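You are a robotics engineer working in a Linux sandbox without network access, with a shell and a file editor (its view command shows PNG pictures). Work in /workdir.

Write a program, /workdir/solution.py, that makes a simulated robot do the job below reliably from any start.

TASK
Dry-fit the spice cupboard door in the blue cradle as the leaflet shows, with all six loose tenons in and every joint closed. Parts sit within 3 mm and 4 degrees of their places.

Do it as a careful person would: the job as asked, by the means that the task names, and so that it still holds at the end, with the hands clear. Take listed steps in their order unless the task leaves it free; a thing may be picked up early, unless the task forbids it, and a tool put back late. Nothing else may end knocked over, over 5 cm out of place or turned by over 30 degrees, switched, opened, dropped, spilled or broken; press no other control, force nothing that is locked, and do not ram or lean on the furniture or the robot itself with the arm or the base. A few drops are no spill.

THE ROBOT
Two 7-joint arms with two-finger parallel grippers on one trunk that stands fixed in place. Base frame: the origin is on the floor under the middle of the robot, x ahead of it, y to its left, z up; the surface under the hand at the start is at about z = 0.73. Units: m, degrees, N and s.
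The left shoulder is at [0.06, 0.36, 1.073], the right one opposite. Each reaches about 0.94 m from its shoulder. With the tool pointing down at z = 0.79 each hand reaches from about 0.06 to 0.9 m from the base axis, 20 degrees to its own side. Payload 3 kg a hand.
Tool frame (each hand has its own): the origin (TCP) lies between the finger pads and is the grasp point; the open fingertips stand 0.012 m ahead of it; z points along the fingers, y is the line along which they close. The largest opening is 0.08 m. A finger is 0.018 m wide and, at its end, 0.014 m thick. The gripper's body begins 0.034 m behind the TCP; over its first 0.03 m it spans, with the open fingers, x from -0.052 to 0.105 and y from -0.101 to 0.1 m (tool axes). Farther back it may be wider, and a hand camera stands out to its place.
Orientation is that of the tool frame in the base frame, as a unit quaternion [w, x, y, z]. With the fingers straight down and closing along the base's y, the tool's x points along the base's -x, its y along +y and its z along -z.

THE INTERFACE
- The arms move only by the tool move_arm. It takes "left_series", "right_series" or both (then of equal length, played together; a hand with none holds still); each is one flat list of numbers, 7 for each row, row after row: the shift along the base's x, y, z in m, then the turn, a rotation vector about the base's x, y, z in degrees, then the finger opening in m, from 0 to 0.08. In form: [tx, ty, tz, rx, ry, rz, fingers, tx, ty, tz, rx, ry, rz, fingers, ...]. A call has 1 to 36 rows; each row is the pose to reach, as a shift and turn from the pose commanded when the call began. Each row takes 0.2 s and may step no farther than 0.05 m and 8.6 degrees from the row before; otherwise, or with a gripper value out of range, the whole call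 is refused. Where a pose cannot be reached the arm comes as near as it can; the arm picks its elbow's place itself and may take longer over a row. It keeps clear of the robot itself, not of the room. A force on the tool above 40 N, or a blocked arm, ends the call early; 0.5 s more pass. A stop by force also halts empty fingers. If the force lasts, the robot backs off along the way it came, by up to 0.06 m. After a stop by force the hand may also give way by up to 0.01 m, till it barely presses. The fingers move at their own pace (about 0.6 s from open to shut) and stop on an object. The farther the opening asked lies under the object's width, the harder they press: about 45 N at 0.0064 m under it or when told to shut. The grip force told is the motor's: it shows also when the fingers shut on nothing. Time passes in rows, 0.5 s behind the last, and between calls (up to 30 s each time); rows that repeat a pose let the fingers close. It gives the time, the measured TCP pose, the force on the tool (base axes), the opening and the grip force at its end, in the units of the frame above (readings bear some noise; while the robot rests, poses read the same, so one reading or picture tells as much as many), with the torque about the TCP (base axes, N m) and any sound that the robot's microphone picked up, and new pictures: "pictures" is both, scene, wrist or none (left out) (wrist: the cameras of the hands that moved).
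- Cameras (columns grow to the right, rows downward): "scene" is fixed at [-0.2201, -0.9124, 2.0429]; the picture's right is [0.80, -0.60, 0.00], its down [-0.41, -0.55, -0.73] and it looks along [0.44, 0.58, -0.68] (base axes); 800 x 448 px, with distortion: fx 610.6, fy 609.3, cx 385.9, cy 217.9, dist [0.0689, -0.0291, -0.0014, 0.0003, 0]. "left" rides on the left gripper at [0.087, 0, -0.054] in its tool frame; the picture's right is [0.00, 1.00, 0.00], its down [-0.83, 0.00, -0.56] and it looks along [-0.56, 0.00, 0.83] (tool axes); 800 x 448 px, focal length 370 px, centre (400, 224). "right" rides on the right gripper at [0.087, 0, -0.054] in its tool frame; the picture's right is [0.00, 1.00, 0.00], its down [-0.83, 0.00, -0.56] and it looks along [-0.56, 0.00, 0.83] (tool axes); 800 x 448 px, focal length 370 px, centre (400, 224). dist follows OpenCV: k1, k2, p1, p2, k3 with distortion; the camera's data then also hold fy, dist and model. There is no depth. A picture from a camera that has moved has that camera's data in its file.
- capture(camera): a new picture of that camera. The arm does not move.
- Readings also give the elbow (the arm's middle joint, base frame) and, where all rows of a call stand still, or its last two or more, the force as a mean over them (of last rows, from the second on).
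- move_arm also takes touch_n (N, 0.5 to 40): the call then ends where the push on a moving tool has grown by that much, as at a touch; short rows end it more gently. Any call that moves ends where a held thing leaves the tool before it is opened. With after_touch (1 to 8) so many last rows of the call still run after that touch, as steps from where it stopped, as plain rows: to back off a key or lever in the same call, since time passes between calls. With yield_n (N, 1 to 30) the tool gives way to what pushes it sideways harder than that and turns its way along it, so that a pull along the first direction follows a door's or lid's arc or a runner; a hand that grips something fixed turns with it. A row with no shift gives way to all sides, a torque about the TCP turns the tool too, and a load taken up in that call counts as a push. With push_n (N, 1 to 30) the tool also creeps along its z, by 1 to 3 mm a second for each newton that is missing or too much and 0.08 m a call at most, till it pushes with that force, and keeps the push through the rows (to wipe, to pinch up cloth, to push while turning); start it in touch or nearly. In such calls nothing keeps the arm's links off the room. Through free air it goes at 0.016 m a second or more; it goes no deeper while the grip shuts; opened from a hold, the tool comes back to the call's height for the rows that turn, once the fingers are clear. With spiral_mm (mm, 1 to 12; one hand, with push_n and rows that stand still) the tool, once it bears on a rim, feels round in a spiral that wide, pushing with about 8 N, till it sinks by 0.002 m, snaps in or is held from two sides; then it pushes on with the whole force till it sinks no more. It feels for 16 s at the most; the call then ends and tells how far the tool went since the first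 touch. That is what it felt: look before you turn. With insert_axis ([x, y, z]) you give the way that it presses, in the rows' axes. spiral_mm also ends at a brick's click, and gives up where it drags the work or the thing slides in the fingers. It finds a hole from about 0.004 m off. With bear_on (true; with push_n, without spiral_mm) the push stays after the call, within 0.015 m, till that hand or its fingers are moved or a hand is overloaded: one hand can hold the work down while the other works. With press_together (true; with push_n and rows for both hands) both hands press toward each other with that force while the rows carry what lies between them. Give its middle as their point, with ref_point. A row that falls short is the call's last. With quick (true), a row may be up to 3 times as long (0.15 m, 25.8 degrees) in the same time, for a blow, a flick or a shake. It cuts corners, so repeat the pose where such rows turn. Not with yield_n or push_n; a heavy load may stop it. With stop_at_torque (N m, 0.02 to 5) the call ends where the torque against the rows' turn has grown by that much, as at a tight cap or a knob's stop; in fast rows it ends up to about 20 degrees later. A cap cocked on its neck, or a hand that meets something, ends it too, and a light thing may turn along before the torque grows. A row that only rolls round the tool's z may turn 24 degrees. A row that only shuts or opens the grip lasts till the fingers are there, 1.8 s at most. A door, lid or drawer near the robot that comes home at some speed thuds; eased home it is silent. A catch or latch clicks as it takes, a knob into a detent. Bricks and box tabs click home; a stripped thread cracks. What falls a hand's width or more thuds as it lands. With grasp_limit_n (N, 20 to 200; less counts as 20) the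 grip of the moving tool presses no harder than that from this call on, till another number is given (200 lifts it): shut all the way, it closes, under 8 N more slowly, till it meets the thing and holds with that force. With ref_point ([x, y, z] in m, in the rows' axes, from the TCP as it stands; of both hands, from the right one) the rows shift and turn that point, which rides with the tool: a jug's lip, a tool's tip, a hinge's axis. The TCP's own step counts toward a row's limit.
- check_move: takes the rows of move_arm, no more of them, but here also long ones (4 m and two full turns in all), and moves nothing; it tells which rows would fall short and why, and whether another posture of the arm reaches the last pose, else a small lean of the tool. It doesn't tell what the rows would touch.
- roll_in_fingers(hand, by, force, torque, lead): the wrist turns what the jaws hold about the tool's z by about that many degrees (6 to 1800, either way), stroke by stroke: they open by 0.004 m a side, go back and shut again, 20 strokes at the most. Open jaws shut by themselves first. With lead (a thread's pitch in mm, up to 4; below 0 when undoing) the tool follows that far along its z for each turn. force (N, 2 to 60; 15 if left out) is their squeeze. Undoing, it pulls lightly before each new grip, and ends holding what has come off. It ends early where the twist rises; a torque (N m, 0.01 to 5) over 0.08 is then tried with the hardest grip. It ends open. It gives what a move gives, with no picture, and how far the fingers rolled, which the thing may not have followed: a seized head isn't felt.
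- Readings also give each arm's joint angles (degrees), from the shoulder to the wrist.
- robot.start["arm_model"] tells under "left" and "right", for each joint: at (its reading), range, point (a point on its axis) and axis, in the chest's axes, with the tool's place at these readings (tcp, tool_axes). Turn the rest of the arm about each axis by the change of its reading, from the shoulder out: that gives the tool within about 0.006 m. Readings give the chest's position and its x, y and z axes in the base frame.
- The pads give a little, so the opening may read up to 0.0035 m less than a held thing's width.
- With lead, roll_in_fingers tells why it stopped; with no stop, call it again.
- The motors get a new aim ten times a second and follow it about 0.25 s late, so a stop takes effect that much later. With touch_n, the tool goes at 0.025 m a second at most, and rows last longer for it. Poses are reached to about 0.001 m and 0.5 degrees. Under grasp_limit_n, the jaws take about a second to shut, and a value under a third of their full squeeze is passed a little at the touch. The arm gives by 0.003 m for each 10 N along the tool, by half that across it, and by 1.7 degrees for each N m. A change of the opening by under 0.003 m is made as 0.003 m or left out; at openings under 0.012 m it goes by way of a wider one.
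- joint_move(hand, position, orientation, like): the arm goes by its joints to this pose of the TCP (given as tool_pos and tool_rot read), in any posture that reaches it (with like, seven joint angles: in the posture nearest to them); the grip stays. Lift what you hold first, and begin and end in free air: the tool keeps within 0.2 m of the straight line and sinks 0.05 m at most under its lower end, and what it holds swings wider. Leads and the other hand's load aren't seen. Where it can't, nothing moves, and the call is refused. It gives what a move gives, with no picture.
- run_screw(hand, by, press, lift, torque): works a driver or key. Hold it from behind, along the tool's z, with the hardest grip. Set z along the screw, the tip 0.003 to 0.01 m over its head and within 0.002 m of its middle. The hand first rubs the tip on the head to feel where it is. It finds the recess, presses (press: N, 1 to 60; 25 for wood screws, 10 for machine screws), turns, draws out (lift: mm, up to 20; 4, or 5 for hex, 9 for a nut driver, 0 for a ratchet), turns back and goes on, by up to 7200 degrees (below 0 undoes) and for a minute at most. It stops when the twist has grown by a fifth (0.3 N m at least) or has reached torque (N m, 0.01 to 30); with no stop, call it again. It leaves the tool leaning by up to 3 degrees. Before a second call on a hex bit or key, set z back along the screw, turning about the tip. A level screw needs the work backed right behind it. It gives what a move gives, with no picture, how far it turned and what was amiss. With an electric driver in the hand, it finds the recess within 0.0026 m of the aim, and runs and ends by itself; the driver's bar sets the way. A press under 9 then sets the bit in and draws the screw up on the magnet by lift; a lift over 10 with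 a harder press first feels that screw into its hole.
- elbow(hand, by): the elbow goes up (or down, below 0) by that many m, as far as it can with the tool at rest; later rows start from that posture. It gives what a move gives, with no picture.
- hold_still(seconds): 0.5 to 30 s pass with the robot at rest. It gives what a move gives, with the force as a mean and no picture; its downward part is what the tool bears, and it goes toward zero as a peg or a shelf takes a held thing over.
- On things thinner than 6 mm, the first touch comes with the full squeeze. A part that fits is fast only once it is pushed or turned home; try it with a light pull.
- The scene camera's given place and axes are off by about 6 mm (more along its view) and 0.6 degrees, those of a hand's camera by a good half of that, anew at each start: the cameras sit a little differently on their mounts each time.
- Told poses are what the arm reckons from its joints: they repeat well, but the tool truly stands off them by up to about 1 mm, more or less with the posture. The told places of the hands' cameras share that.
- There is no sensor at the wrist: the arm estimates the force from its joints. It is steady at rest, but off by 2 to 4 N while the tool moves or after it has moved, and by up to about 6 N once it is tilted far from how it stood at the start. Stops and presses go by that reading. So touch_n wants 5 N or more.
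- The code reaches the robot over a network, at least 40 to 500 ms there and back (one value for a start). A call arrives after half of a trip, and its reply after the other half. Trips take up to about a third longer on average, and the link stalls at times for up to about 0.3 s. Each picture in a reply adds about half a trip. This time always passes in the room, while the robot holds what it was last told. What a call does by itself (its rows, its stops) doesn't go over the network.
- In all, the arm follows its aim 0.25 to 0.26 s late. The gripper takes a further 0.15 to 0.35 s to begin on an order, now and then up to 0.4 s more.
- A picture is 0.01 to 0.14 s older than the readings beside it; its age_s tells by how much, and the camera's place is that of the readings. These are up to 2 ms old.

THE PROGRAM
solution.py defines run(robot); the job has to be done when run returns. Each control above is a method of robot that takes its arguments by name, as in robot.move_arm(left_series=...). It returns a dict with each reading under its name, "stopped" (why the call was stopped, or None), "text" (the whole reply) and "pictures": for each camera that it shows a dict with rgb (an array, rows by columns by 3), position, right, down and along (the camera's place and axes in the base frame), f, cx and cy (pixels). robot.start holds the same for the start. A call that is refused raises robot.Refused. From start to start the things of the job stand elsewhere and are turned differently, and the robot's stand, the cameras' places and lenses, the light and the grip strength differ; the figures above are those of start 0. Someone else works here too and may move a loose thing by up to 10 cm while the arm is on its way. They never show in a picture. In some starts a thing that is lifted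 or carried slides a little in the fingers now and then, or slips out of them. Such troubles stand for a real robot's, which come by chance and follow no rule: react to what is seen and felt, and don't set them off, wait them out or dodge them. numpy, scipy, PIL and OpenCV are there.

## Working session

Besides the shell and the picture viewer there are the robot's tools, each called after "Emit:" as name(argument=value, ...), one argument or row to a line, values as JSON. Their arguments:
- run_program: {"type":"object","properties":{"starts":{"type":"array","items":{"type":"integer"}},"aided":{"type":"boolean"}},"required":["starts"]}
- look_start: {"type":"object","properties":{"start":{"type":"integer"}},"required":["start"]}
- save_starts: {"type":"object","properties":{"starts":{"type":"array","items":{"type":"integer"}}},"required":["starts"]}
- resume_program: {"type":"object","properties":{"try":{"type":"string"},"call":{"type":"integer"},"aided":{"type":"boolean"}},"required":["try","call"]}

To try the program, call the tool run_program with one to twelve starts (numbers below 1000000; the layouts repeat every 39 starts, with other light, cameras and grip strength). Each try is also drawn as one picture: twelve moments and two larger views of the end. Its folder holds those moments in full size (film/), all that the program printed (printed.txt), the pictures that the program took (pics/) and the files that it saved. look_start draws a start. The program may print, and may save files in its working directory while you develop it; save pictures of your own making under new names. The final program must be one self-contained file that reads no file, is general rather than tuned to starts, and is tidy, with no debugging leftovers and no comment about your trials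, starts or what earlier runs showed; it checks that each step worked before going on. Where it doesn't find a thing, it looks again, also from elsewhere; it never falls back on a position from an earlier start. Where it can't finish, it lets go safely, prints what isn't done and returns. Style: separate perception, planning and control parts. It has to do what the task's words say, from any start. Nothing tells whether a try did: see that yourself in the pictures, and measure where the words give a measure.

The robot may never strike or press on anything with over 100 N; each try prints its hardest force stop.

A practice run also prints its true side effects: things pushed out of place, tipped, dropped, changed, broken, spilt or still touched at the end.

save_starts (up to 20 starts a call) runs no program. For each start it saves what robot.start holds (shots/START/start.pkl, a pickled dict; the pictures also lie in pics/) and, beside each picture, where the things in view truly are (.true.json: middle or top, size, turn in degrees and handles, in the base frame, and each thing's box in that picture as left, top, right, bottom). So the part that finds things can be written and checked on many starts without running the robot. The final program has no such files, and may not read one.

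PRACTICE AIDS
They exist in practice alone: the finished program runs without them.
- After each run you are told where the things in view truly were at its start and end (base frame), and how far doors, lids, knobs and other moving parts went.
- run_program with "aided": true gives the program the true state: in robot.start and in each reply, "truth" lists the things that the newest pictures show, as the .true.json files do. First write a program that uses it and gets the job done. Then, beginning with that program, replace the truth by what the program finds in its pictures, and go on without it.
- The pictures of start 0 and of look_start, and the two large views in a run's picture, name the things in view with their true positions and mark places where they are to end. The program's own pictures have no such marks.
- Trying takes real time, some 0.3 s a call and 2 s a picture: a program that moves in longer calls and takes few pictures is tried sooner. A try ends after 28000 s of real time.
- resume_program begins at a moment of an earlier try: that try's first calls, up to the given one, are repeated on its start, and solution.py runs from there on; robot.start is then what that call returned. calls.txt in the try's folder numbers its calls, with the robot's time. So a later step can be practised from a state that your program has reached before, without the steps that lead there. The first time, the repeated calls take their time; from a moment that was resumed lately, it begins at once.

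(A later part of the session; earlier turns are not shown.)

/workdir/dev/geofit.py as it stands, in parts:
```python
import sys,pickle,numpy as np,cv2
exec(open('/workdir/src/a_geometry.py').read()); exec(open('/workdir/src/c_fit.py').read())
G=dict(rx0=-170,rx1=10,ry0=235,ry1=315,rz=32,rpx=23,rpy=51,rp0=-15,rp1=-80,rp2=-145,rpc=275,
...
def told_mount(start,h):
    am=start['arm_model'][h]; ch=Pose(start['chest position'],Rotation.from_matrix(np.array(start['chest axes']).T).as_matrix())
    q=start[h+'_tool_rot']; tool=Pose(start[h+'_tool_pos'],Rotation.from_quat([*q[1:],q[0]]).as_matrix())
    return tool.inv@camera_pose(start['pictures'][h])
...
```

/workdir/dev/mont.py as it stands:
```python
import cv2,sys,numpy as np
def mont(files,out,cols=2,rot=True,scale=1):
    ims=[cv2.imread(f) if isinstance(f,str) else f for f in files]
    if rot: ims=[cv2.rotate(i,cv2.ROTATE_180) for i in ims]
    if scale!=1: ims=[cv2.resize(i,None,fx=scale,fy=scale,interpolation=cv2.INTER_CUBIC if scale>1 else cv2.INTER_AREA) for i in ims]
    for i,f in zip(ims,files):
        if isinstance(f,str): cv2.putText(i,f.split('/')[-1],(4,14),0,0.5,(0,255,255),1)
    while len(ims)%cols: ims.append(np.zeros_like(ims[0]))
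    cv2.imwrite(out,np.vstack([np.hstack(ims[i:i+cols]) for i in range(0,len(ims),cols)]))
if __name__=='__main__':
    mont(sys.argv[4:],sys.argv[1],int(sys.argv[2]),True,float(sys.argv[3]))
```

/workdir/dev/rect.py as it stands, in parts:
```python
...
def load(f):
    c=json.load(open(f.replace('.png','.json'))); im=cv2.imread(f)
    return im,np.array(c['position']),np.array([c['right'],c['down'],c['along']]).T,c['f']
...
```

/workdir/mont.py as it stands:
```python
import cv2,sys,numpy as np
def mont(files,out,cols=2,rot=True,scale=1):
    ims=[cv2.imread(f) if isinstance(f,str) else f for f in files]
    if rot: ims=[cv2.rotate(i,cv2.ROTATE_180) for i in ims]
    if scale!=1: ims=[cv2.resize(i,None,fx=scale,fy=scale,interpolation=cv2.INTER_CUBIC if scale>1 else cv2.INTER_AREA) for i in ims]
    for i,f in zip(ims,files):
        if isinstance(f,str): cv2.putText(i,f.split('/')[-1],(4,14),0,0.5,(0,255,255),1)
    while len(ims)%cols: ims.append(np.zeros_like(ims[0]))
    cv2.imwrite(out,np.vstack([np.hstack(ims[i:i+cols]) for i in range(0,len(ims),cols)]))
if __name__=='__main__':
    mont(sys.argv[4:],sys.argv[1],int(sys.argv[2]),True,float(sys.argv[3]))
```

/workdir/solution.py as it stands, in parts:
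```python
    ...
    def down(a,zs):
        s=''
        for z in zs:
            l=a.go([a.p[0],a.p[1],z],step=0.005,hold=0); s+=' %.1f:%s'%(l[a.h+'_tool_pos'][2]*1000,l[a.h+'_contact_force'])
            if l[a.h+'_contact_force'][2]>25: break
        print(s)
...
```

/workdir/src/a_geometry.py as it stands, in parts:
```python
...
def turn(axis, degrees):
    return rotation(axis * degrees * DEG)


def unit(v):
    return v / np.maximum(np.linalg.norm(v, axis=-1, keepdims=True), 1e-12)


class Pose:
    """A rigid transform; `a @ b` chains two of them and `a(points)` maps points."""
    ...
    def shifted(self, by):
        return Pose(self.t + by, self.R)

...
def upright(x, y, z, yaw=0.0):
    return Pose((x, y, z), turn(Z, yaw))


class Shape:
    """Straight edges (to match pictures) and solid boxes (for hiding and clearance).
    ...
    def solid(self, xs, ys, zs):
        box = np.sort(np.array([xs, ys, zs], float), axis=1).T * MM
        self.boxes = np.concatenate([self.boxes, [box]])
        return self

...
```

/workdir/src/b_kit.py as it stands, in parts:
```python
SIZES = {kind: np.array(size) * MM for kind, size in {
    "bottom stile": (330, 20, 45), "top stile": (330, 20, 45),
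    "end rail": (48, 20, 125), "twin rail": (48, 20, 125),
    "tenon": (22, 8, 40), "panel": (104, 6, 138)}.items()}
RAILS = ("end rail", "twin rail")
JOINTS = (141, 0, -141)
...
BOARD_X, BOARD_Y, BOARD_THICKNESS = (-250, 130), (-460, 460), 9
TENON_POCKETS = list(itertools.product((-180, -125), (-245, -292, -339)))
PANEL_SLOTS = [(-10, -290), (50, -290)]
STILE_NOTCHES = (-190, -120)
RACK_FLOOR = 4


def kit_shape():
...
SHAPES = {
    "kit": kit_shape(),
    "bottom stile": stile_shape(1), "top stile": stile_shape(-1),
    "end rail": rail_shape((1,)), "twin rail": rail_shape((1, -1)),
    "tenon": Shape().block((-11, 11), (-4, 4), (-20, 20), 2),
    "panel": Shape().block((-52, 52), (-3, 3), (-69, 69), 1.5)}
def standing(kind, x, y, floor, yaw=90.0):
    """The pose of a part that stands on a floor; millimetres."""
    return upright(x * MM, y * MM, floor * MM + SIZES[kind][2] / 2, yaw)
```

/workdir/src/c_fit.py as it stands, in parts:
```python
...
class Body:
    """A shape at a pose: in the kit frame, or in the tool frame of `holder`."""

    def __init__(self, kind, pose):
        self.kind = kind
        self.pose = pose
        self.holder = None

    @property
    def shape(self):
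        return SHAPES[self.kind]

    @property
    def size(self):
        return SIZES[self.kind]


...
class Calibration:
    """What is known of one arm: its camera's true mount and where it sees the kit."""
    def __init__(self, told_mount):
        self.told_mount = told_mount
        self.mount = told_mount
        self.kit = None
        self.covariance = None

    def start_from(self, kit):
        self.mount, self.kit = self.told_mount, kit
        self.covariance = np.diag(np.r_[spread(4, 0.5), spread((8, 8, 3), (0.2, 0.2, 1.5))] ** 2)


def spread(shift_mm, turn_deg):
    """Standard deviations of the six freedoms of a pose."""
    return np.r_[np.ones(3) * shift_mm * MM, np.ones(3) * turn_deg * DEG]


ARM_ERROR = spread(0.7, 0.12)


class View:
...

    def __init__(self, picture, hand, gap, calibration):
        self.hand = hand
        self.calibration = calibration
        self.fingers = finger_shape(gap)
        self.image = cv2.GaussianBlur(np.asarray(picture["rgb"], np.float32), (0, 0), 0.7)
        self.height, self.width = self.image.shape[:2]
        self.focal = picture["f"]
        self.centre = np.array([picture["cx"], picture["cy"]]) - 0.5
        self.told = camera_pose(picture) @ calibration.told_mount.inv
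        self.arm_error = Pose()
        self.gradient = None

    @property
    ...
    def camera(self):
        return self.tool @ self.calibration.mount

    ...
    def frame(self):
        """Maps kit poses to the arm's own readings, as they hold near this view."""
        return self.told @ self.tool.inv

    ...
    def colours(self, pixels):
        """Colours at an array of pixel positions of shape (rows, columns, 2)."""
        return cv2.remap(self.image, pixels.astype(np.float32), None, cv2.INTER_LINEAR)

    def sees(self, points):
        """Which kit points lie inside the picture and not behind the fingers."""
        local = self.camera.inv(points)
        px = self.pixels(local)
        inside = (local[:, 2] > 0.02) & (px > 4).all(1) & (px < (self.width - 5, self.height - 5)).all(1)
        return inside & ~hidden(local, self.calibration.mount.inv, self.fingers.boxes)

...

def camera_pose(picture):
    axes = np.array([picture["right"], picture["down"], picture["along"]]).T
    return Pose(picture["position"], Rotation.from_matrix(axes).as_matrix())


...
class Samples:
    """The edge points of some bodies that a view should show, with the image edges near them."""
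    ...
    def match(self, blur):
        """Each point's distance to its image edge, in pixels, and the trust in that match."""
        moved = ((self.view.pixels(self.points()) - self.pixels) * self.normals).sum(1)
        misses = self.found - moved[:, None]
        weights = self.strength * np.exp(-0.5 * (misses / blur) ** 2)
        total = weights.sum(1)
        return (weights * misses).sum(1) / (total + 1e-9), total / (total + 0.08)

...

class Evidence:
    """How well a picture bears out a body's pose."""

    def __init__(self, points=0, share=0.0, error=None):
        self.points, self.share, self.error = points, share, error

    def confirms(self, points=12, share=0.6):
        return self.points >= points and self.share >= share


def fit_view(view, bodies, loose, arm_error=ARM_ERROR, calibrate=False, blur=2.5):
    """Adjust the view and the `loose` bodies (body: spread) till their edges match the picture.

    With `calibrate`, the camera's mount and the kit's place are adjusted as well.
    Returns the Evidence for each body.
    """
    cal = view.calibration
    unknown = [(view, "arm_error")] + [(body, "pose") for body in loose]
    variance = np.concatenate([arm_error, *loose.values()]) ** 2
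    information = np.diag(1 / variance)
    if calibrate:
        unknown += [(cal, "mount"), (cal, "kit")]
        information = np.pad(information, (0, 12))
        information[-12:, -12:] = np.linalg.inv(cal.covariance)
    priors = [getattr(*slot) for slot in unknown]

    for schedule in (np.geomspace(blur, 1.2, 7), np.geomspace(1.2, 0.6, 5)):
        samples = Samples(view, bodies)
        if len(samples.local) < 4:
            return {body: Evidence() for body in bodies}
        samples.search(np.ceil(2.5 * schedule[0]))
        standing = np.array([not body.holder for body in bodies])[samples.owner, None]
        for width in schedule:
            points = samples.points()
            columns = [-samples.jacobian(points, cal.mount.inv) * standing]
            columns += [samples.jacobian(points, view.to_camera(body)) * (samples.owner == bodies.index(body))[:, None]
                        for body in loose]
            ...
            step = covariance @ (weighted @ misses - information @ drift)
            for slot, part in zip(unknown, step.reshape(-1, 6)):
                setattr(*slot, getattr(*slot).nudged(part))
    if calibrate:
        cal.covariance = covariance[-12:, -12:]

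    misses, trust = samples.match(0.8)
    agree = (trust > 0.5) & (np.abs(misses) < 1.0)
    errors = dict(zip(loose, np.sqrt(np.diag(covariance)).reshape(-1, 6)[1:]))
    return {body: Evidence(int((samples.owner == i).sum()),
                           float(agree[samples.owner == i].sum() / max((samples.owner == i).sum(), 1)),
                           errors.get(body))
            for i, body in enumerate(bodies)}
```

```bash
cd /workdir; python3 - <<'E'
import re
p='src/c_fit.py'; s=open(p).read()
s=s.replace('''    """A shape at a pose: in the kit frame, or in the tool frame of `holder`."""

    def __init__(self, kind, pose):
        self.kind = kind
        self.pose = pose
        self.holder = None
''','''    """A shape at a pose: in the kit frame, or in the tool frame of `holder`.

    `play` tells how far, in its own axes, it may have strayed from that pose.
    """

    def __init__(self, kind, pose, play=None):
        self.kind = kind
        self.pose = pose
        self.play = play
        self.holder = None
''')
s=s.replace('''        self.told_mount = told_mount
        self.mount = told_mount
        self.kit = None
        self.covariance = None

    def start_from(self, kit):
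        self.mount, self.kit = self.told_mount, kit
        self.covariance = np.diag(np.r_[spread(4, 0.5), spread((8, 8, 3), (0.2, 0.2, 1.5))] ** 2)
''','''        self.told_mount = told_mount
        self.start_from(Pose((0, 0, TABLE_HEIGHT + BOARD_THICKNESS * MM)))

    def start_from(self, kit):
        self.mount, self.kit = self.told_mount, kit
        self.doubt()

    def doubt(self):
        self.covariance = np.diag(np.r_[spread(4, 0.5), spread((8, 8, 3), (0.2, 0.2, 1.5))] ** 2)
''')
s=s.replace('''ARM_ERROR = spread(0.7, 0.12)
''','''ARM_ERROR = spread(0.7, 0.12)
FIXED = spread(0.001, 0.001)
''')
s=s.replace('''    def __init__(self, picture, hand, gap, calibration):
        self.hand = hand
        self.calibration = calibration
''','''    def __init__(self, picture, hand, told, gap, calibration):
        self.hand, self.told, self.calibration = hand, told, calibration
''')
s=s.replace('''        self.told = camera_pose(picture) @ calibration.told_mount.inv
        self.arm_error = Pose()
        self.gradient = None
''','''        self.arm_error = Pose()
''')
a=s.index('    def sees(self, points):'); b=s.index('def camera_pose(picture):')
s=s[:a]+'''    def open_area(self):
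        """A mask of the picture that is 1 but for its border and the fingers."""
        mask = np.pad(np.ones((self.height - 8, self.width - 8), np.float32), 4)
        for box in self.fingers.boxes:
            corners = self.calibration.mount.inv(list(itertools.product(*box.T)))
            cv2.fillConvexPoly(mask, cv2.convexHull(self.pixels(corners).astype(np.int32)), 0)
        return mask


'''+s[b:]
s=s.replace('''def fit_view(view, bodies, loose, arm_error=ARM_ERROR, calibrate=False, blur=2.5):
    """Adjust the view and the `loose` bodies (body: spread) till their edges match the picture.

    With `calibrate`, the camera's mount and the kit's place are adjusted as well.
    Returns the Evidence for each body.''','''def fit_view(view, bodies, loose, others=(), arm_error=ARM_ERROR, calibrate=False, blur=2.5):
    """Adjust the view and the `loose` bodies (body: spread) till their edges match the picture.

    `others` only hide edges. With `calibrate`, the camera's mount and the kit's place are
    adjusted as well. Returns the Evidence for each body.''')
s=s.replace("samples = Samples(view, bodies)\n","samples = Samples(view, bodies, others)\n")
a=s.index('class Evidence:'); b=s.index('def fit_view(')
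s=s[:a]+'''class Evidence:
    """How many edge points of a body should show, and how many of them do."""

    def __init__(self, points=0, agreeing=0):
        self.points, self.agreeing = int(points), int(agreeing)

    def __add__(self, other):
        return Evidence(self.points + other.points, self.agreeing + other.agreeing)

    @property
    def share(self):
        return self.agreeing / max(self.points, 1)

    @property
    def weight(self):
        return self.agreeing - 0.5 * self.points

    @property
    def confirms(self):
        return self.points >= 12 and self.share >= 0.55

    @property
    def denies(self):
        return self.points >= 30 and self.share < 0.35


'''+s[b:]
a=s.index('    errors = dict(zip(loose')
s=s[:a]+'''    return {body: Evidence((samples.owner == i).sum(), agree[samples.owner == i].sum())
            for i, body in enumerate(bodies)}
'''
open(p,'w').write(s)
p='src/b_kit.py'; s=open(p).read()
s=s.replace("RACK_FLOOR = 4\n","RACK_FLOOR = 4\nTABLE_HEIGHT = 0.73\n")
open(p,'w').write(s)
E
cat > src/d_find.py <<'E'


class Window:
    """A level rectangle of the kit frame, cut into square cells; rows run along y."""

    def __init__(self, xs, ys, cell):
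        self.cell = cell
        self.xy = np.stack(np.meshgrid(np.arange(*xs, cell), np.arange(*ys, cell)), axis=-1).astype(np.float32)

    def edge_field(self, views, height):
        """The direction of picture edges at that height (as a doubled angle), averaged over the views."""
        points = np.dstack([self.xy, np.full(self.xy.shape[:2], height)])
        total, seen = np.zeros(self.xy.shape, np.float32), np.zeros(self.xy.shape[:2], np.float32)
        for view in views:
            local = view.camera.inv(points)
            pixels = view.pixels(local).astype(np.float32)
            shown = cv2.remap(view.open_area(), pixels, None, cv2.INTER_NEAREST) * (local[..., 2] > 0.03)
            gy, gx = np.gradient(np.log(view.colours(pixels) + 20), axis=(0, 1))
            xx, yy, xy = (gx * gx).sum(-1), (gy * gy).sum(-1), (gx * gy).sum(-1)
            total += np.dstack([xx - yy, 2 * xy]) * (shown / (xx + yy + 0.1 ** 2))[..., None]
            seen += shown
        return cv2.GaussianBlur(total / np.maximum(seen, 1)[..., None], (0, 0), 0.8)


def level_outline(shape, pose, cell):
    """Points and direction angles along a shape's upper, level edges, grouped by height."""
    levels = {}
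    for (a, b, *normals), radius in zip(shape.edges, shape.radii):
        a, b, normals = pose(a), pose(b), np.array(normals) @ pose.R.T
        if abs(a[2] - b[2]) < 0.1 * MM and normals[:, 2].max() > 0.99:
            count = int(np.ceil(np.linalg.norm(b - a) / cell))
            points = a + np.outer((np.arange(count) + 0.5) / count, b - a) + 0.7 * radius * normals.sum(0)
            angle = np.arctan2(b[1] - a[1], b[0] - a[0])
            levels.setdefault(round(points[0, 2], 3), []).extend((x, y, angle) for x, y, _ in points)
    return {height: np.array(rows) for height, rows in levels.items()}


def scan(views, shape, rest, window, yaws, count):
    """The likeliest places in a window for a shape that has the height and attitude of `rest`.

    Returns up to `count` pairs of a score (0 to 1) and a pose, best first.
    """
    levels = level_outline(shape, rest, window.cell)
    fields = {height: cv2.split(window.edge_field(views, height)) for height in levels}
    best, best_yaw = np.zeros((2, *window.xy.shape[:2]), np.float32)
    for yaw in yaws:
        score = 0
        for height, outline in levels.items():
            cells = np.rint(outline[:, :2] @ turn(Z, yaw)[:2, :2].T / window.cell).astype(int)
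            half, doubled = np.abs(cells).max(0), 2 * (outline[:, 2] + yaw * DEG)
            for field, weights in zip(fields[height], (-np.cos(doubled), -np.sin(doubled))):
                kernel = np.zeros(2 * half[::-1] + 1, np.float32)
                np.add.at(kernel, tuple((cells + half).T[::-1]), weights)
                score = score + cv2.filter2D(field, -1, kernel, borderType=cv2.BORDER_CONSTANT)
        best_yaw[score > best] = yaw
        best = np.maximum(best, score)
    best /= sum(map(len, levels.values()))
    peaks = []
    while len(peaks) < count and best.max() > 0.08:
        row, column = np.unravel_index(best.argmax(), best.shape)
        peaks.append((best[row, column], upright(*window.xy[row, column], 0, best_yaw[row, column]) @ rest))
        cv2.circle(best, (int(column), int(row)), int(12 * MM / window.cell), 0, -1)
    return peaks


def find_kit(views):
    """Where the kit is in the base frame, or None, from views that aren't calibrated yet."""
    window = Window((0.1, 1.15), (-0.8, 0.8), 4 * MM)
    peaks = scan(views, SHAPES["kit"], Pose(), window, np.arange(-30, 31, 1.5), 1)
    return views[0].calibration.kit @ peaks[0][1] if peaks and peaks[0][0] > 0.15 else None


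STANDING = spread((2, 2, 0.2), (0.1, 0.05, 2))
RACKED = {"tenon": spread((1, 1, 0.2), (1.5, 1, 2.5)), "panel": spread((1.5, 1.5, 0.2), (1.5, 0.2, 0.5))}


class Scene:
    """The kit and its parts, as last seen."""

    def __init__(self):
        self.kit = Body("kit", Pose())
        self.parts = [Body("tenon", standing("tenon", x, y, RACK_FLOOR), RACKED["tenon"]) for x, y in TENON_POCKETS]
        self.parts += [Body("panel", standing("panel", x, y, RACK_FLOOR), RACKED["panel"]) for x, y in PANEL_SLOTS]
        self.parts += [Body(kind, standing(kind, x, 0, RACK_FLOOR), STANDING)
                       for kind, x in zip(("bottom stile", "top stile"), STILE_NOTCHES)]
        self.missing = ["end rail", "end rail", "twin rail"]

    def observe(self, view, focus=(), **options):
        """Fit the whole scene to a view; the parts in `focus` may have strayed the most."""
        loose = {part: part.play * (1 if part in focus else 0.25)
                 for part in self.parts if part.holder in (None, view.hand)}
        return fit_view(view, [self.kit, *loose], loose, **options)

    def calibrate(self, views):
        """Settle one arm's calibration on its survey views; returns the evidence for the kit."""
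        for blur in (6, 2.5):
            views[0].calibration.doubt()
            evidence = Evidence()
            for view in views:
                view.arm_error = Pose()
                fit = fit_view(view, [self.kit], {}, self.parts, calibrate=True, blur=blur)
                evidence += fit[self.kit]
        for view in views:
            view.arm_error = Pose()
            fit_view(view, [self.kit], {}, self.parts)
        return evidence

    def weigh(self, part, views):
        """Fit one part alone to the views that show most of it; returns the evidence for it."""
        others = [self.kit] + [other for other in self.parts if other is not part and not other.holder]
        shown = sorted(views, key=lambda view: len(Samples(view, [part], others).local))[-4:]
        for view in shown:
            fit_view(view, [part], {part: part.play}, others, FIXED)
        return sum((fit_view(view, [part], {part: part.play * 0.25}, others, FIXED, blur=1.5)[part]
                    for view in shown), Evidence())

    def lose(self, part):
        self.parts.remove(part)
        self.missing.append(part.kind)

    def search(self, views, around=None):
        """Look in the views for the missing parts, everywhere or near a point."""
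        xs, ys = (-0.38, 0.2), (-0.56, 0.56)
        if around is not None:
            xs, ys = np.add.outer(around[:2], (-0.3, 0.3))
        for family in (RAILS, ("bottom stile",), ("top stile",)):
            wanted = [kind for kind in self.missing if kind in family]
            if not wanted:
                continue
            found = [self.best_reading(family, pose, views)
                     for pose in standing_places(family[-1], views, xs, ys, len(wanted) + 2)]
            for evidence, part in sorted(found, key=lambda pair: -pair[0].weight):
                apart = all(np.linalg.norm((part.pose.t - other.pose.t)[:2]) > 0.018
                            for other in self.parts if not other.holder)
                if evidence.confirms and apart and part.kind in self.missing:
                    self.missing.remove(part.kind)
                    self.parts.append(part)

    def best_reading(self, kinds, pose, views):
        """Which of these kinds, facing which way, the views show at a pose: its evidence and body."""
        readings = [Body(kind, pose @ upright(0, 0, 0, yaw), STANDING)
                    for kind in kinds for yaw in ((0, 180) if kind == "end rail" else (0,))]
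        return max(((self.weigh(part, views), part) for part in readings), key=lambda pair: pair[0].weight)


def standing_places(kind, views, xs, ys, count):
    """The likeliest poses of a part that stands on the board, on the table or in its rack."""
    length = SIZES[kind][0]
    window = Window(xs, ys, 1 * MM if length < 0.1 else 2 * MM)
    yaws = np.arange(0, 180, 4 * window.cell / length / DEG)
    peaks = []
    for floor in (0, -BOARD_THICKNESS) + (RACK_FLOOR,) * (kind not in RAILS):
        for score, pose in scan(views, SHAPES[kind], standing(kind, 0, 0, floor, 0), window, yaws, count):
            inset = min(np.ptp(span) / 2 - abs(at / MM - np.mean(span)) for at, span in zip(pose.t, (BOARD_X, BOARD_Y)))
            if inset < 0 if floor < 0 else inset > -10:
                peaks.append((score, pose))
    return [pose for _, pose in sorted(peaks, key=lambda peak: -peak[0])[:count]]
E
cat > src/e_plan.py <<'E'


# =============================================================================
# Planning
# =============================================================================

HANDS = {"left": 1, "right": -1}
HOVER = 0.025
DOWN = np.diag([-1.0, 1.0, -1.0])


def tool_pose(position, yaw=0.0, pitch=0.0, roll=0.0):
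    """A tool pose; with all angles zero the fingers point down and close along y."""
    return Pose(position, turn(Z, yaw) @ turn(Y, pitch) @ turn(X, roll) @ DOWN)


def parking_pose(hand):
    """Where a hand waits while the other works, in the base frame."""
    return tool_pose((0.34, 0.5 * HANDS[hand], 1.12), -45 * HANDS[hand])


class Reach:
    """A simple model of how far one arm can stretch and twist, in the base frame."""

    def __init__(self, start, hand):
        model = start["arm_model"][hand]
        points, tcp = np.array(model["point"]), np.array(model["tcp"])
        self.hand, self.side = hand, HANDS[hand]
        self.shoulder = points[0] + start["chest position"]
        self.upper_arm = np.linalg.norm(points[3] - points[0])
        self.forearm = np.linalg.norm(points[4] - points[3])
        self.hand_length = abs((tcp - points[4]) @ model["axis"][6])
        self.wrist_offset = np.linalg.norm(np.cross(tcp - points[4], model["axis"][6]))
        self.twist_middle, self.twist_span = np.mean(model["range"][6]), np.ptp(model["range"][6]) / 2

    def strain(self, positions, axes):
        """A cost for each of several tool poses; infinite for those out of reach."""
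        x, z = axes[..., 0], axes[..., 2]
        hub = positions - self.hand_length * z - self.shoulder
        forearm = hub
        for _ in range(2):
            outward = unit(forearm - (forearm * z).sum(-1, keepdims=True) * z)
            wrist = hub - self.wrist_offset * outward
            span, ahead = np.linalg.norm(wrist, axis=-1, keepdims=True), unit(wrist)
            along = (self.upper_arm ** 2 - self.forearm ** 2 + span ** 2) / (2 * span)
            rise = np.sqrt(np.maximum(self.upper_arm ** 2 - along ** 2, 0))
            forearm = wrist - along * ahead - rise * unit(Z - ahead[..., 2:] * ahead)
        spare = self.upper_arm + self.forearm - span[..., 0]
        twist = self.side * np.arctan2((np.cross(outward, x) * z).sum(-1), -(outward * x).sum(-1)) / DEG
        twist_spare = self.twist_span - np.abs((twist - self.twist_middle + 180) % 360 - 180)
        other = parking_pose("right" if self.hand == "left" else "left").t
        possible = ((spare > 0.014) & (span[..., 0] > 0.24) & (twist_spare > 15)
                    & ((unit(forearm) * z).sum(-1) < np.cos(27 * DEG))
                    & (np.linalg.norm((hub + self.shoulder - other)[..., :2], axis=-1) > 0.28))
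        return np.where(possible, np.maximum(0.05 - spare, 0) * 60 + np.maximum(60 - twist_spare, 0) / 30, np.inf)

    def angles(self, pose):
        """Yaw, pitch and roll of a tool pose, the yaw wound as the last joint has it."""
        yaw, pitch, roll = Rotation.from_matrix(pose.R @ DOWN).as_euler("ZYX", degrees=True)
        dx, dy, _ = pose.t - self.hand_length * pose.R[:, 2] - self.shoulder
        middle = np.arctan2(dy, dx) / DEG + self.side * self.twist_middle
        return np.array([(yaw - middle + 180) % 360 - 180 + middle, pitch, roll])

    def line(self, start, end, fractions):
        """Tool poses at these fractions of the way from one pose to another."""
        a, b = self.angles(start), self.angles(end)
        return [tool_pose(start.t + (end.t - start.t) * s, *(a + (b - a) * s)) for s in fractions]


class Boxes:
    """A set of turned boxes, made from pairs of a pose and the boxes that stand at it."""

    def __init__(self, *groups):
        self.centres = np.concatenate([pose(boxes.mean(1)) for pose, boxes in groups])
        self.axes = np.concatenate([np.tile(pose.R.T, (len(boxes), 1, 1)) for pose, boxes in groups])
        self.halves = np.concatenate([(boxes[:, 1] - boxes[:, 0]) / 2 for _, boxes in groups])

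    def clearance(self, other):
        """A lower bound of the distance to another set; negative if the two overlap."""
        mine, theirs = np.broadcast_arrays(self.axes[:, None], other.axes[None])
        crossed = np.cross(mine[:, :, :, None], theirs[:, :, None]).reshape(*mine.shape[:2], 9, 3)
        tests = np.concatenate([mine, theirs, unit(crossed + 1e-9)], axis=2).swapaxes(-1, -2)
        apart = np.abs((self.centres[:, None] - other.centres)[:, :, None] @ tests)
        extent = self.halves[:, None, None] @ np.abs(mine @ tests) + other.halves[:, None] @ np.abs(theirs @ tests)
        return (apart - extent).max(-1).min()


def bounds(kind):
    return np.array([[-SIZES[kind] / 2, SIZES[kind] / 2]])


def hand_boxes(closed, opened):
    """The hand with a margin around it, its fingers anywhere between two openings."""
    hand = Shape().solid((-24, 24), (-106, 106), (-54, -29)).solid((-35, 35), (-106, 106), (-110, -48))
    hand.solid((64, 114), (-18, 18), (-110, -49)).solid((-60, 64), (-22, 22), (-110, -47))
    hand.solid((-55, 55), (-55, 55), (-170, -100)).solid((-110, 110), (-110, 110), (-290, -160))
    inner, outer = closed / MM / 2 + 1, opened / MM / 2
    for side in (-1, 1):
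        hand.solid((-10, 10), (side * inner, side * (outer + 17)), (-10, 13))
        hand.solid((-13, 13), (side * inner, side * (outer + 31)), (-34, -8))
    return hand.boxes


SURROUNDINGS = [
    (Pose(), Shape().solid((-600, 600), (-800, 800), (-50, -BOARD_THICKNESS)).boxes),
    (Pose(), Shape().solid((165, 240), (-380, -160), (-10, 225)).boxes),
    (Pose((0.16, 0, 0), turn(Y, 25)), Shape().solid((0, 100), (-160, 440), (-30, 300)).boxes)]
"""The table, and the strips behind the board where the screwdrivers and the leaflet stand."""


def obstacles(parts):
    return Boxes(*SURROUNDINGS, (Pose(), SHAPES["kit"].boxes), *[(part.pose, bounds(part.kind)) for part in parts])


class Grasp:
    """A way to hold a standing part near its top: by its faces or, turned by 90, by its edges."""

    def __init__(self, kind, facing, tilt, offset):
        size, by_edges = SIZES[kind], facing % 180 != 0
        self.width = size[0] if by_edges else size[1]
        fingertip = (12 * np.cos(tilt * DEG) + 9 * abs(np.sin(tilt * DEG))) * MM
        depth = (0.0163 if kind == "tenon" else 0.026) - fingertip
        self.pose = tool_pose((offset, 0, size[2] / 2 - depth), facing, tilt)
        self.release = self.width + 0.012
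        self.cost = (tilt / 15) ** 2 + abs(offset) / 0.015 + 6 * by_edges


def grasps_for(kind):
    offsets = (0, -0.025, 0.025) if kind == "panel" else (0, -0.02, 0.02, -0.04, 0.04) if "stile" in kind else (0,)
    facings = (0, 180, 90, 270) if kind in RAILS else (0, 180)
    return [Grasp(kind, *choice) for choice in itertools.product(facings, range(-30, 31, 10), offsets)]


GRASPS = {kind: grasps_for(kind) for kind in SIZES}


class Seat:
    """Where a part belongs.

    `depth` is how far above its place it meets its guides, `force` how hard it may be pressed.
    """

    def __init__(self, name, kind, pose, depth=0.0, guides=(), force=8.0):
        self.name, self.kind, self.pose = name, kind, pose
        self.depth, self.guides, self.force = depth, guides, force
        self.part = None

    def aim(self):
        """The seat's pose, shifted and turned to suit its guides as they stand."""
        if not self.guides:
            return self.pose
        meant, actual = [], []
        for guide in self.guides:
            nearest = np.clip(guide.pose.inv(self.pose.t + Z), *bounds(guide.kind)[0])
            meant.append(guide.pose(nearest))
            actual.append(guide.part.pose(nearest))
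        meant, shifts = np.array(meant), np.array(actual) - meant
        slope = np.polyfit(meant[:, 1], shifts[:, 0], 1)[0] if len(meant) > 1 else 0
        return Pose(self.pose.t + shifts.mean(0) * (1, 1, 0), turn(Z, -slope / DEG) @ self.pose.R)


def leaflet_steps():
    """The seats of the door, step by step as the leaflet has them."""
    sides = ("left", "middle", "right")
    bottom = Seat("bottom stile", "bottom stile", standing("bottom stile", 0, 0, 12), 0.024)
    lower = [Seat(f"lower {side} tenon", "tenon", standing("tenon", 0, y, 36), 0.021, [bottom], 32)
             for side, y in zip(sides, JOINTS)]
    rails = [Seat(f"{side} rail", kind, standing(kind, 0, y, 57, yaw), 0.019, [tenon], 20)
             for side, y, tenon, kind, yaw
             in zip(sides, JOINTS, lower, ("end rail", "twin rail", "end rail"), (-90, 90, 90))]
    panels = [Seat(f"{side} panel", "panel", standing("panel", 0, y / 2, 49), 0.133, pair)
              for side, y, pair in zip(sides[::2], JOINTS[::2], (rails[:2], rails[1:]))]
    upper = [Seat(f"upper {side} tenon", "tenon", standing("tenon", 0, y, 161), 0.021, [rail], 32)
             for side, y, rail in zip(sides, JOINTS, rails)]
    top = Seat("top stile", "top stile", standing("top stile", 0, 0, 182), 0.019, upper, 28)
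    return [[bottom], lower, rails, panels, upper, [top]]


class Transfer:
    """One hand takes one part to one seat; `flip` turns a symmetric part end for end on the way."""

    def __init__(self, part, seat, hand, grasp, flip, opening, cost):
        self.part, self.seat, self.hand, self.grasp = part, seat, hand, grasp
        self.flip, self.opening, self.cost = flip, opening, cost


class Planner:
    """Chooses transfers and ways that are in reach and touch nothing."""

    def __init__(self, scene, reaches, calibrations):
        self.scene, self.reaches, self.calibrations = scene, reaches, calibrations

    def strain(self, hand, poses, rise=0.0):
        """The arm's strain at kit poses, or as far above them, whichever is worse."""
        kit = self.calibrations[hand].kit
        positions, axes = kit([pose.t for pose in poses]), kit.R @ [pose.R for pose in poses]
        return np.maximum(*[self.reaches[hand].strain(positions + Z * lift, axes) for lift in (0, rise)])

    def direct(self, part, seat, without=()):
        """The cheapest single transfer of a part to a seat, or None."""
        grasps = GRASPS[part.kind]
        others = [other for other in self.scene.parts if other is not part and other not in without]
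        flips = [upright(0, 0, 0, yaw) for yaw in ((0,) if part.kind == "end rail" else (0, 180))]
        choices = []
        for hand, flip in itertools.product(HANDS, flips):
            costs = (self.strain(hand, [part.pose @ grasp.pose for grasp in grasps], 0.06)
                     + self.strain(hand, [seat.pose @ flip @ grasp.pose for grasp in grasps], seat.depth + HOVER))
            choices += [(cost + grasp.cost, hand, grasp, flip) for cost, grasp in zip(costs, grasps) if cost < np.inf]
        before, after = obstacles(others + [part]), obstacles(others)
        for cost, hand, grasp, flip in sorted(choices, key=lambda choice: choice[0]):
            if Boxes((seat.pose @ flip @ grasp.pose, hand_boxes(grasp.width, grasp.release))).clearance(after) < 0:
                continue
            for extra in (0.022, 0.014, 0.008):
                if Boxes((part.pose @ grasp.pose, hand_boxes(grasp.width, grasp.width + extra))).clearance(before) > 0:
                    return Transfer(part, seat, hand, grasp, flip, grasp.width + extra, cost)
        return None

    def free_spots(self, part, near, loose):
        """Places on the board where a part can stand out of the way, nearest first."""
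        others = [other for other in self.scene.parts if other is not part]
        around = obstacles(others)
        footprint = bounds(part.kind) + np.array([[-20, -20, 1], [20, 20, 0]]) * MM
        work = np.array([other.pose.t[:2] for other in loose if other is not part]
                        + [(0, joint * MM) for joint in JOINTS])
        spots = np.array(list(itertools.product(range(-220, 101, 20), range(-420, 421, 30))))
        for x, y in spots[np.argsort(np.linalg.norm(spots * MM - near[:2], axis=1))]:
            if part.kind != "tenon" and np.linalg.norm(work - (x * MM, y * MM), axis=1).min() < 0.1:
                continue
            for yaw in (90, -90, 0, 180)[::1 if part.kind == "end rail" else 2]:
                pose = standing(part.kind, x, y, 0, yaw)
                if Boxes((pose, footprint)).clearance(around) > 0:
                    yield Seat("a free spot", part.kind, pose)

    def detour(self, part, near, loose, helps):
        """A transfer of a part to a free spot after which `helps()` is true, or None."""
        home = part.pose
        for spot in itertools.islice(self.free_spots(part, near, loose), 120):
            part.pose = spot.pose
            helpful = helps()
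            part.pose = home
            transfer = helpful and self.direct(part, spot)
            if transfer:
                return transfer
        return None

    def next_transfer(self, seats, loose):
        """The next thing to do for these empty seats: fill one, or make that possible."""
        pairs = [(part, seat) for seat in seats for part in loose if part.kind == seat.kind]
        if seats[0].kind in RAILS:
            first = min((part for part, _ in pairs), key=lambda part: np.abs(part.pose.t[:2] / (1, 2.5)).max())
            rounds = [[pair for pair in pairs if pair[0] is first], pairs]
        else:
            rounds = [[pair for pair in pairs if pair[1] is seats[0]], pairs]
        for pairs in rounds:
            transfers = list(filter(None, (self.direct(*pair) for pair in pairs)))
            if transfers:
                return min(transfers, key=lambda transfer: transfer.cost)
            for part, seat in pairs:
                transfer = self.clear_way(part, seat, loose) or self.bring_nearer(part, seat, loose)
                if transfer:
                    return transfer
        return None

    def clear_way(self, part, seat, loose):
        """A transfer that takes away a rail which stands in the hand's way, or None."""
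        rails = [rail for rail in loose if rail.kind in RAILS and rail is not part]
        for count in (1, 2, 3):
            for blocking in itertools.combinations(rails, count):
                if self.direct(part, seat, blocking):
                    rail, rest = blocking[0], blocking[1:]
                    transfer = self.detour(rail, rail.pose.t + (-0.05, 0.15, 0), loose,
                                           lambda: self.direct(part, seat, rest))
                    if transfer:
                        return transfer
        return None

    def bring_nearer(self, part, seat, loose):
        """A transfer that stands a part where it can be taken anew for its seat, or None."""
        if part.kind not in RAILS + ("tenon",):
            return None

        def easy():
            onward = self.direct(part, seat)
            return onward and onward.cost < 5
        return self.detour(part, np.array([-0.19, (part.pose.t[1] + seat.pose.t[1]) / 2]), loose, easy)

    def way(self, hand, start, goal, opening, load=None):
        """Waypoints from one kit pose to another: up, across at the lowest clear height, and down."""
        around = obstacles([part for part in self.scene.parts if not part.holder])
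        carried = [(Pose(), hand_boxes(0, opening))] + ([(load.pose, bounds(load.kind))] if load else [])
        kit = self.calibrations[hand].kit
        height = max(start.t[2], goal.t[2])
        while True:
            ends = [pose.shifted(Z * (height - pose.t[2])) for pose in (start, goal)]
            poses = [kit.inv @ pose for pose in self.reaches[hand].line(kit @ ends[0], kit @ ends[1], np.linspace(0, 1, 25))]
            room = min(Boxes(*[(pose @ place, boxes) for place, boxes in carried]).clearance(around) for pose in poses)
            if room > 0.018 or height > 0.42:
                return [*ends, goal]
            height += 0.015
E
cat > dev/load.py <<'E'
import sys,pickle,json,time,glob
sys.path.insert(0,'/workdir/dev')
for _f in sorted(glob.glob('/workdir/src/*.py')): exec(compile(open(_f).read(),_f,'exec'))
np.set_printoptions(precision=2,suppress=True,linewidth=170)
KIND={'grooved stile':'stile','end rail':'end rail','twin groove rail':'twin rail','loose tenon':'tenon','painted door panel':'panel'}
def start_of(s): return pickle.load(open(f'/workdir/shots/{s}/start.pkl','rb'))
def truth_of(s):
    seen={}
    for c in ('scene','left','right'):
        for t in json.load(open(f'/workdir/shots/{s}/pics/000_{c}.true.json'))['things']: seen[(t['name'],tuple(t.get('centre',t.get('top',[]))))]=t
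    T=list(seen.values()); top=[t for t in T if t['name']=='grooved stile' and t['tilt']>170][0]
    return np.array([top['centre'][0]+0.12,top['centre'][1],0.739]),T
def told_of(r,h):
    q=r[h+'_tool_rot']; return Pose(r[h+'_tool_pos'],Rotation.from_quat([*q[1:],q[0]]).as_matrix())
def draw(view,bodies,scale=1):
    s=Samples(view,bodies); s.search(3); m,t=s.match(0.8)
    im=cv2.resize(np.clip(view.image[...,::-1],0,255).astype('u1'),None,fx=scale,fy=scale,interpolation=cv2.INTER_CUBIC)
    for p,mm,tt in zip(s.pixels,m,t):
        cv2.circle(im,tuple(int(round(((v+0.5)*scale-0.5)*16)) for v in p),12 if scale==1 else 18,(0,255,0) if tt>0.5 and abs(mm)<1 else (0,0,255),-1,cv2.LINE_AA,4)
    return im
E
cat > dev/plantest.py <<'E'
exec(open('/workdir/dev/load.py').read())
def layout(s):
    org,T=truth_of(s); st=start_of(s); sc=Scene(); sc.missing=[]
    for t in T:
        p=upright(*(np.array(t.get('centre',[0,0,0]))-org),t.get('yaw',0))
        if 'rail' in t['name']: sc.parts.append(Body(KIND[t['name']],p))
        if t['name']=='grooved stile' and t['tilt']<90: [b for b in sc.parts if b.kind=='bottom stile'][0].pose=p
    cal={h:Calibration(Pose()) for h in HANDS}
    for c in cal.values(): c.kit=Pose(org)
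    return org,sc,Planner(sc,{h:Reach(st,h) for h in HANDS},cal)
def simulate(org,sc,pl):
    loose=list(sc.parts); out=[]; ok=True; extra=0
    for step in leaflet_steps():
        for n in range(10):
            seats=[x for x in step if x.part is None]
            if not seats: break
            t=pl.next_transfer(seats,loose)
            if t is None: out.append('FAIL '+seats[0].name); return False,out,extra
            g=t.grasp.pose; e=Rotation.from_matrix(g.R@DOWN).as_euler('ZYX',degrees=True)
            tag=t.hand[0].upper()+('e' if t.grasp.width>0.03 else '')+('%+d'%round(e[1]) if abs(e[1])>1 else '')+('@%d'%round(g.t[0]*1000) if abs(g.t[0])>0.001 else '')+('n' if t.opening-t.grasp.width<0.02 else '')
            if t.seat in step: t.seat.part=t.part; loose.remove(t.part)
            else: tag='[%s %s>(%d,%d)]'%(tag,t.part.kind[:3],*(t.seat.pose.t[:2]*1000)); extra+=1
            t.part.pose=t.seat.pose; out.append(tag)
        else: out.append('LOOP'); return False,out,extra
        out.append('|')
    return True,out,extra
if __name__=='__main__':
  for s in map(int,sys.argv[1:]) if len(sys.argv)>1 else range(39):
    t0=time.time(); org,sc,pl=layout(s); ok,out,_=simulate(org,sc,pl)
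    print(s,org[:2],' '.join(out),'%.0fs'%(time.time()-t0),flush=True)
E
python3 dev/plantest.py
```

```text
0 [0.68 0.06] L | L-20 L L-10 | L L R | R-20 R | L-10 R R+10 | L | 0s
1 [0.73 0.06] L+10@20 | [L-10 twi>(20,360)] L L-10 R+20 | L L R+10 | R-30@-25 R-10 | L-10 R-10 R | L | 0s
2 [0.73 0.06] L | L L-10 R+20 | L L L-10 | R-30@-25 R-10 | L-10 R-10 R | L | 0s
3 [0.64 0.16] L+10 | L-20 L L | L L L | L R | L L L | L | 0s
4 [0.73 0.11] L | L L L-10 | L Le+10 L | R-20 FAIL left panel 0s
5 [ 0.79 -0.04] R-10 | [L-10 twi>(-20,390)] L-30 R-10 R | L-10 Le-20 Re-10 | R-30@-25 R-10 | [R ten>(-200,-60)] L-10 R-10 R | R-10 | 0s
6 [0.68 0.06] L | L L L-10 | L L L+10 | R-20 R | L-10 R R+10 | L | 0s
7 [0.73 0.06] L | [L twi>(-160,180)] L+10 L-10 R+20 | L L Le+20 | R-30@-25 R-10 | L-10 R-10 R | L | 0s
8 [0.64 0.01] L | L-10 L L-10 | L L Le | R R | R-10 R+10 R-20 | L | 0s
9 [0.68 0.06] FAIL bottom stile 2s
10 [0.68 0.11] L | L L L | L L L | R-20@-25 R-10 | L L R | L | 0s
11 [ 0.73 -0.04] R+10 | L-10 R R+10 | L-10 R R | R-10 R | R-20 R R | R | 0s
12 [0.73 0.01] L-10 | L-10 R-10 R+20 | L-10 L R-10 | R-20@-25 R-10 | L-10 R-10 R | R-10 | 0s
13 [0.53 0.06] L | L L L-10 | L L Le+30 | L R | L-10 L-20 L-20 | R | 0s
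14 [0.68 0.06] L | L L L-10 | L L R | R-20 R | L-10 R R+10 | L | 0s
15 [0.73 0.01] L-10 | L-10 R-10 R+20 | L R-10 R+20 | R-20@-25 R-10 | L-10 R-10 R | R-10 | 0s
16 [0.73 0.06] L | L L-10 R+20 | L R L | R-30@-25 R-10 | L-10 R-10 R | L | 0s
17 [0.73 0.16] L | L L L | L L L | R-20@-25 FAIL left panel 0s
18 [0.73 0.01] L-10 | [L-10n end>(60,330)] L-10 R-10 R+20 | L-20 L Le-20 | R-20@-25 R-10 | L-10 R-10 R | R-10 | 0s
19 [0.64 0.01] L | L L L-10 | R L L | R R | R-10 R+10 R-20 | L | 0s
20 [0.53 0.16] L+10@20 | L L+30 L | L L+30 R-10 | L L | L L L | R | 0s
21 [0.58 0.11] R | L L L | L L L+30 | L R | L L L-10 | L | 0s
22 [0.68 0.16] L | L-20 L L | L L L | L R-10 | L L L | L | 0s
23 [0.73 0.11] L | L L L-10 | L L L-10 | R-20 FAIL left panel 0s
24 [ 0.64 -0.04] L | [L twi>(100,180)] R-20 R-10 R+10 | L L R | R R | R-10 R-20 R-20 | L | 0s
25 [0.73 0.01] L-10 | [Le-10 twi>(60,300)] L R-10 R+20 | L+10 L-10 Le-20 | R-20@-25 R-10 | L-10 R-10 R | R-10 | 0s
26 [0.68 0.16] L | L L L | L L L | L R-10 | L L L | L | 0s
27 [ 0.73 -0.04] R | L-10 R R+10 | L+10 [L end>(-200,60)] L-10 R | R-10 R | R-20 R R | R | 0s
28 [0.58 0.11] R | L+10 L L | L L L | L R | L L L-10 | L | 0s
29 [0.73 0.11] L | L+30 L L-10 | L-10 L-10 L | R-20 FAIL left panel 0s
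30 [0.68 0.16] L | L L L | L L L+10 | L R-10 | L L L | L | 0s
31 [0.73 0.11] L | [L+10 twi>(60,360)] L L L-10 | L L L-10 | R-20 FAIL left panel 0s
32 [0.53 0.16] R | L L L | L L+30 R-10 | L L | L L L | R | 0s
33 [0.73 0.06] L | L L-10 R+20 | L L-10 L | R-30@-25 R-10 | L-10 R-10 R | L | 0s
34 [ 0.79 -0.04] R-10 | [L end>(-220,270)] L-30 R-10 R | L-10 Le+20 R-10 | R-30@-25 R-10 | [R ten>(-200,-60)] L-10 R-10 R | R-10 | 0s
35 [0.68 0.11] L | L L L | L L L | R-20@-25 R-10 | L L R | L | 0s
36 [0.58 0.11] R | L-20 L L | L L L | L R | L L L | L | 0s
37 [0.68 0.11] L | L L L | L L L | R-20@-25 R-10 | L L R | L | 0s
38 [0.73 0.11] L | L L L-10 | L L-10 L | R-20 FAIL left panel 0s
```

```bash
cd /workdir; cat > /tmp/t.py <<'E'
exec(open('/workdir/dev/plantest.py').read().split("if __name__")[0])
org,sc,pl=layout(4); steps=leaflet_steps()
loose=list(sc.parts)
for step in steps[:3]:
    for seat in step:
        p=[b for b in loose if b.kind==seat.kind][0]; p.pose=seat.pose; loose.remove(p)
seat=steps[3][0]
for part in [b for b in loose if b.kind=='panel'][:1]:
  others=[b for b in sc.parts if b is not part]
  for hand in HANDS:
    for g in GRASPS['panel']:
        e=Rotation.from_matrix(g.pose.R@DOWN).as_euler('ZYX',degrees=True)
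        a=pl.strain(hand,[part.pose@g.pose],0.06)[0]; b=pl.strain(hand,[seat.pose@g.pose],0.158)[0]
        if abs(e[1])>15 and (hand=='left' and a<99 or hand=='right' and b<99): print(hand,e,g.pose.t*1000,a,b,Boxes((part.pose@g.pose,hand_boxes(g.width,g.width+.008))).clearance(obstacles(others+[part]))*1000,Boxes((seat.pose@g.pose,hand_boxes(g.width,g.release))).clearance(obstacles(others))*1000)
for s in range(39):
    org,T=truth_of(s)
    for t in T:
        if 'leaflet' in t['name']: print(s,(np.array(t['centre'])-org)*1000,t['size'],t['yaw'],t['tilt'])
E
python3 /tmp/t.py; python3 mont.py v/a.png 2 1 shots/9/pics/000_left.png shots/9/pics/000_right.png;  python3 -c "
import cv2,numpy as np
a=cv2.imread('v/a.png'); b=np.hstack([cv2.imread('shots/9/pics/000_scene.png'),cv2.imread('shots/30/pics/000_scene.png')]); cv2.imwrite('v/a.png',np.vstack([a,b]))"
```

```text
left [180. -30.   0.] [25.    0.   57.89] 1.787298078532977 0.0 -18.00000000000005 2.565698604072089
0 [274. 130. 124.] [0.42, 0.193, 0.265] -88.0 0
5 [262.  90. 124.] [0.42, 0.193, 0.265] -86.0 0
6 [266. 185. 124.] [0.42, 0.193, 0.265] -87.0 0
8 [259. 154. 124.] [0.42, 0.193, 0.265] -88.0 0
12 [259. 138. 124.] [0.42, 0.193, 0.265] -91.0 0
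13 [252.  99. 124.] [0.42, 0.193, 0.265] -90.0 0
16 [271.  89. 124.] [0.42, 0.193, 0.265] -94.0 0
24 [260. 129. 124.] [0.42, 0.193, 0.265] -90.0 0
28 [245.  91. 124.] [0.42, 0.193, 0.265] -90.0 0
```

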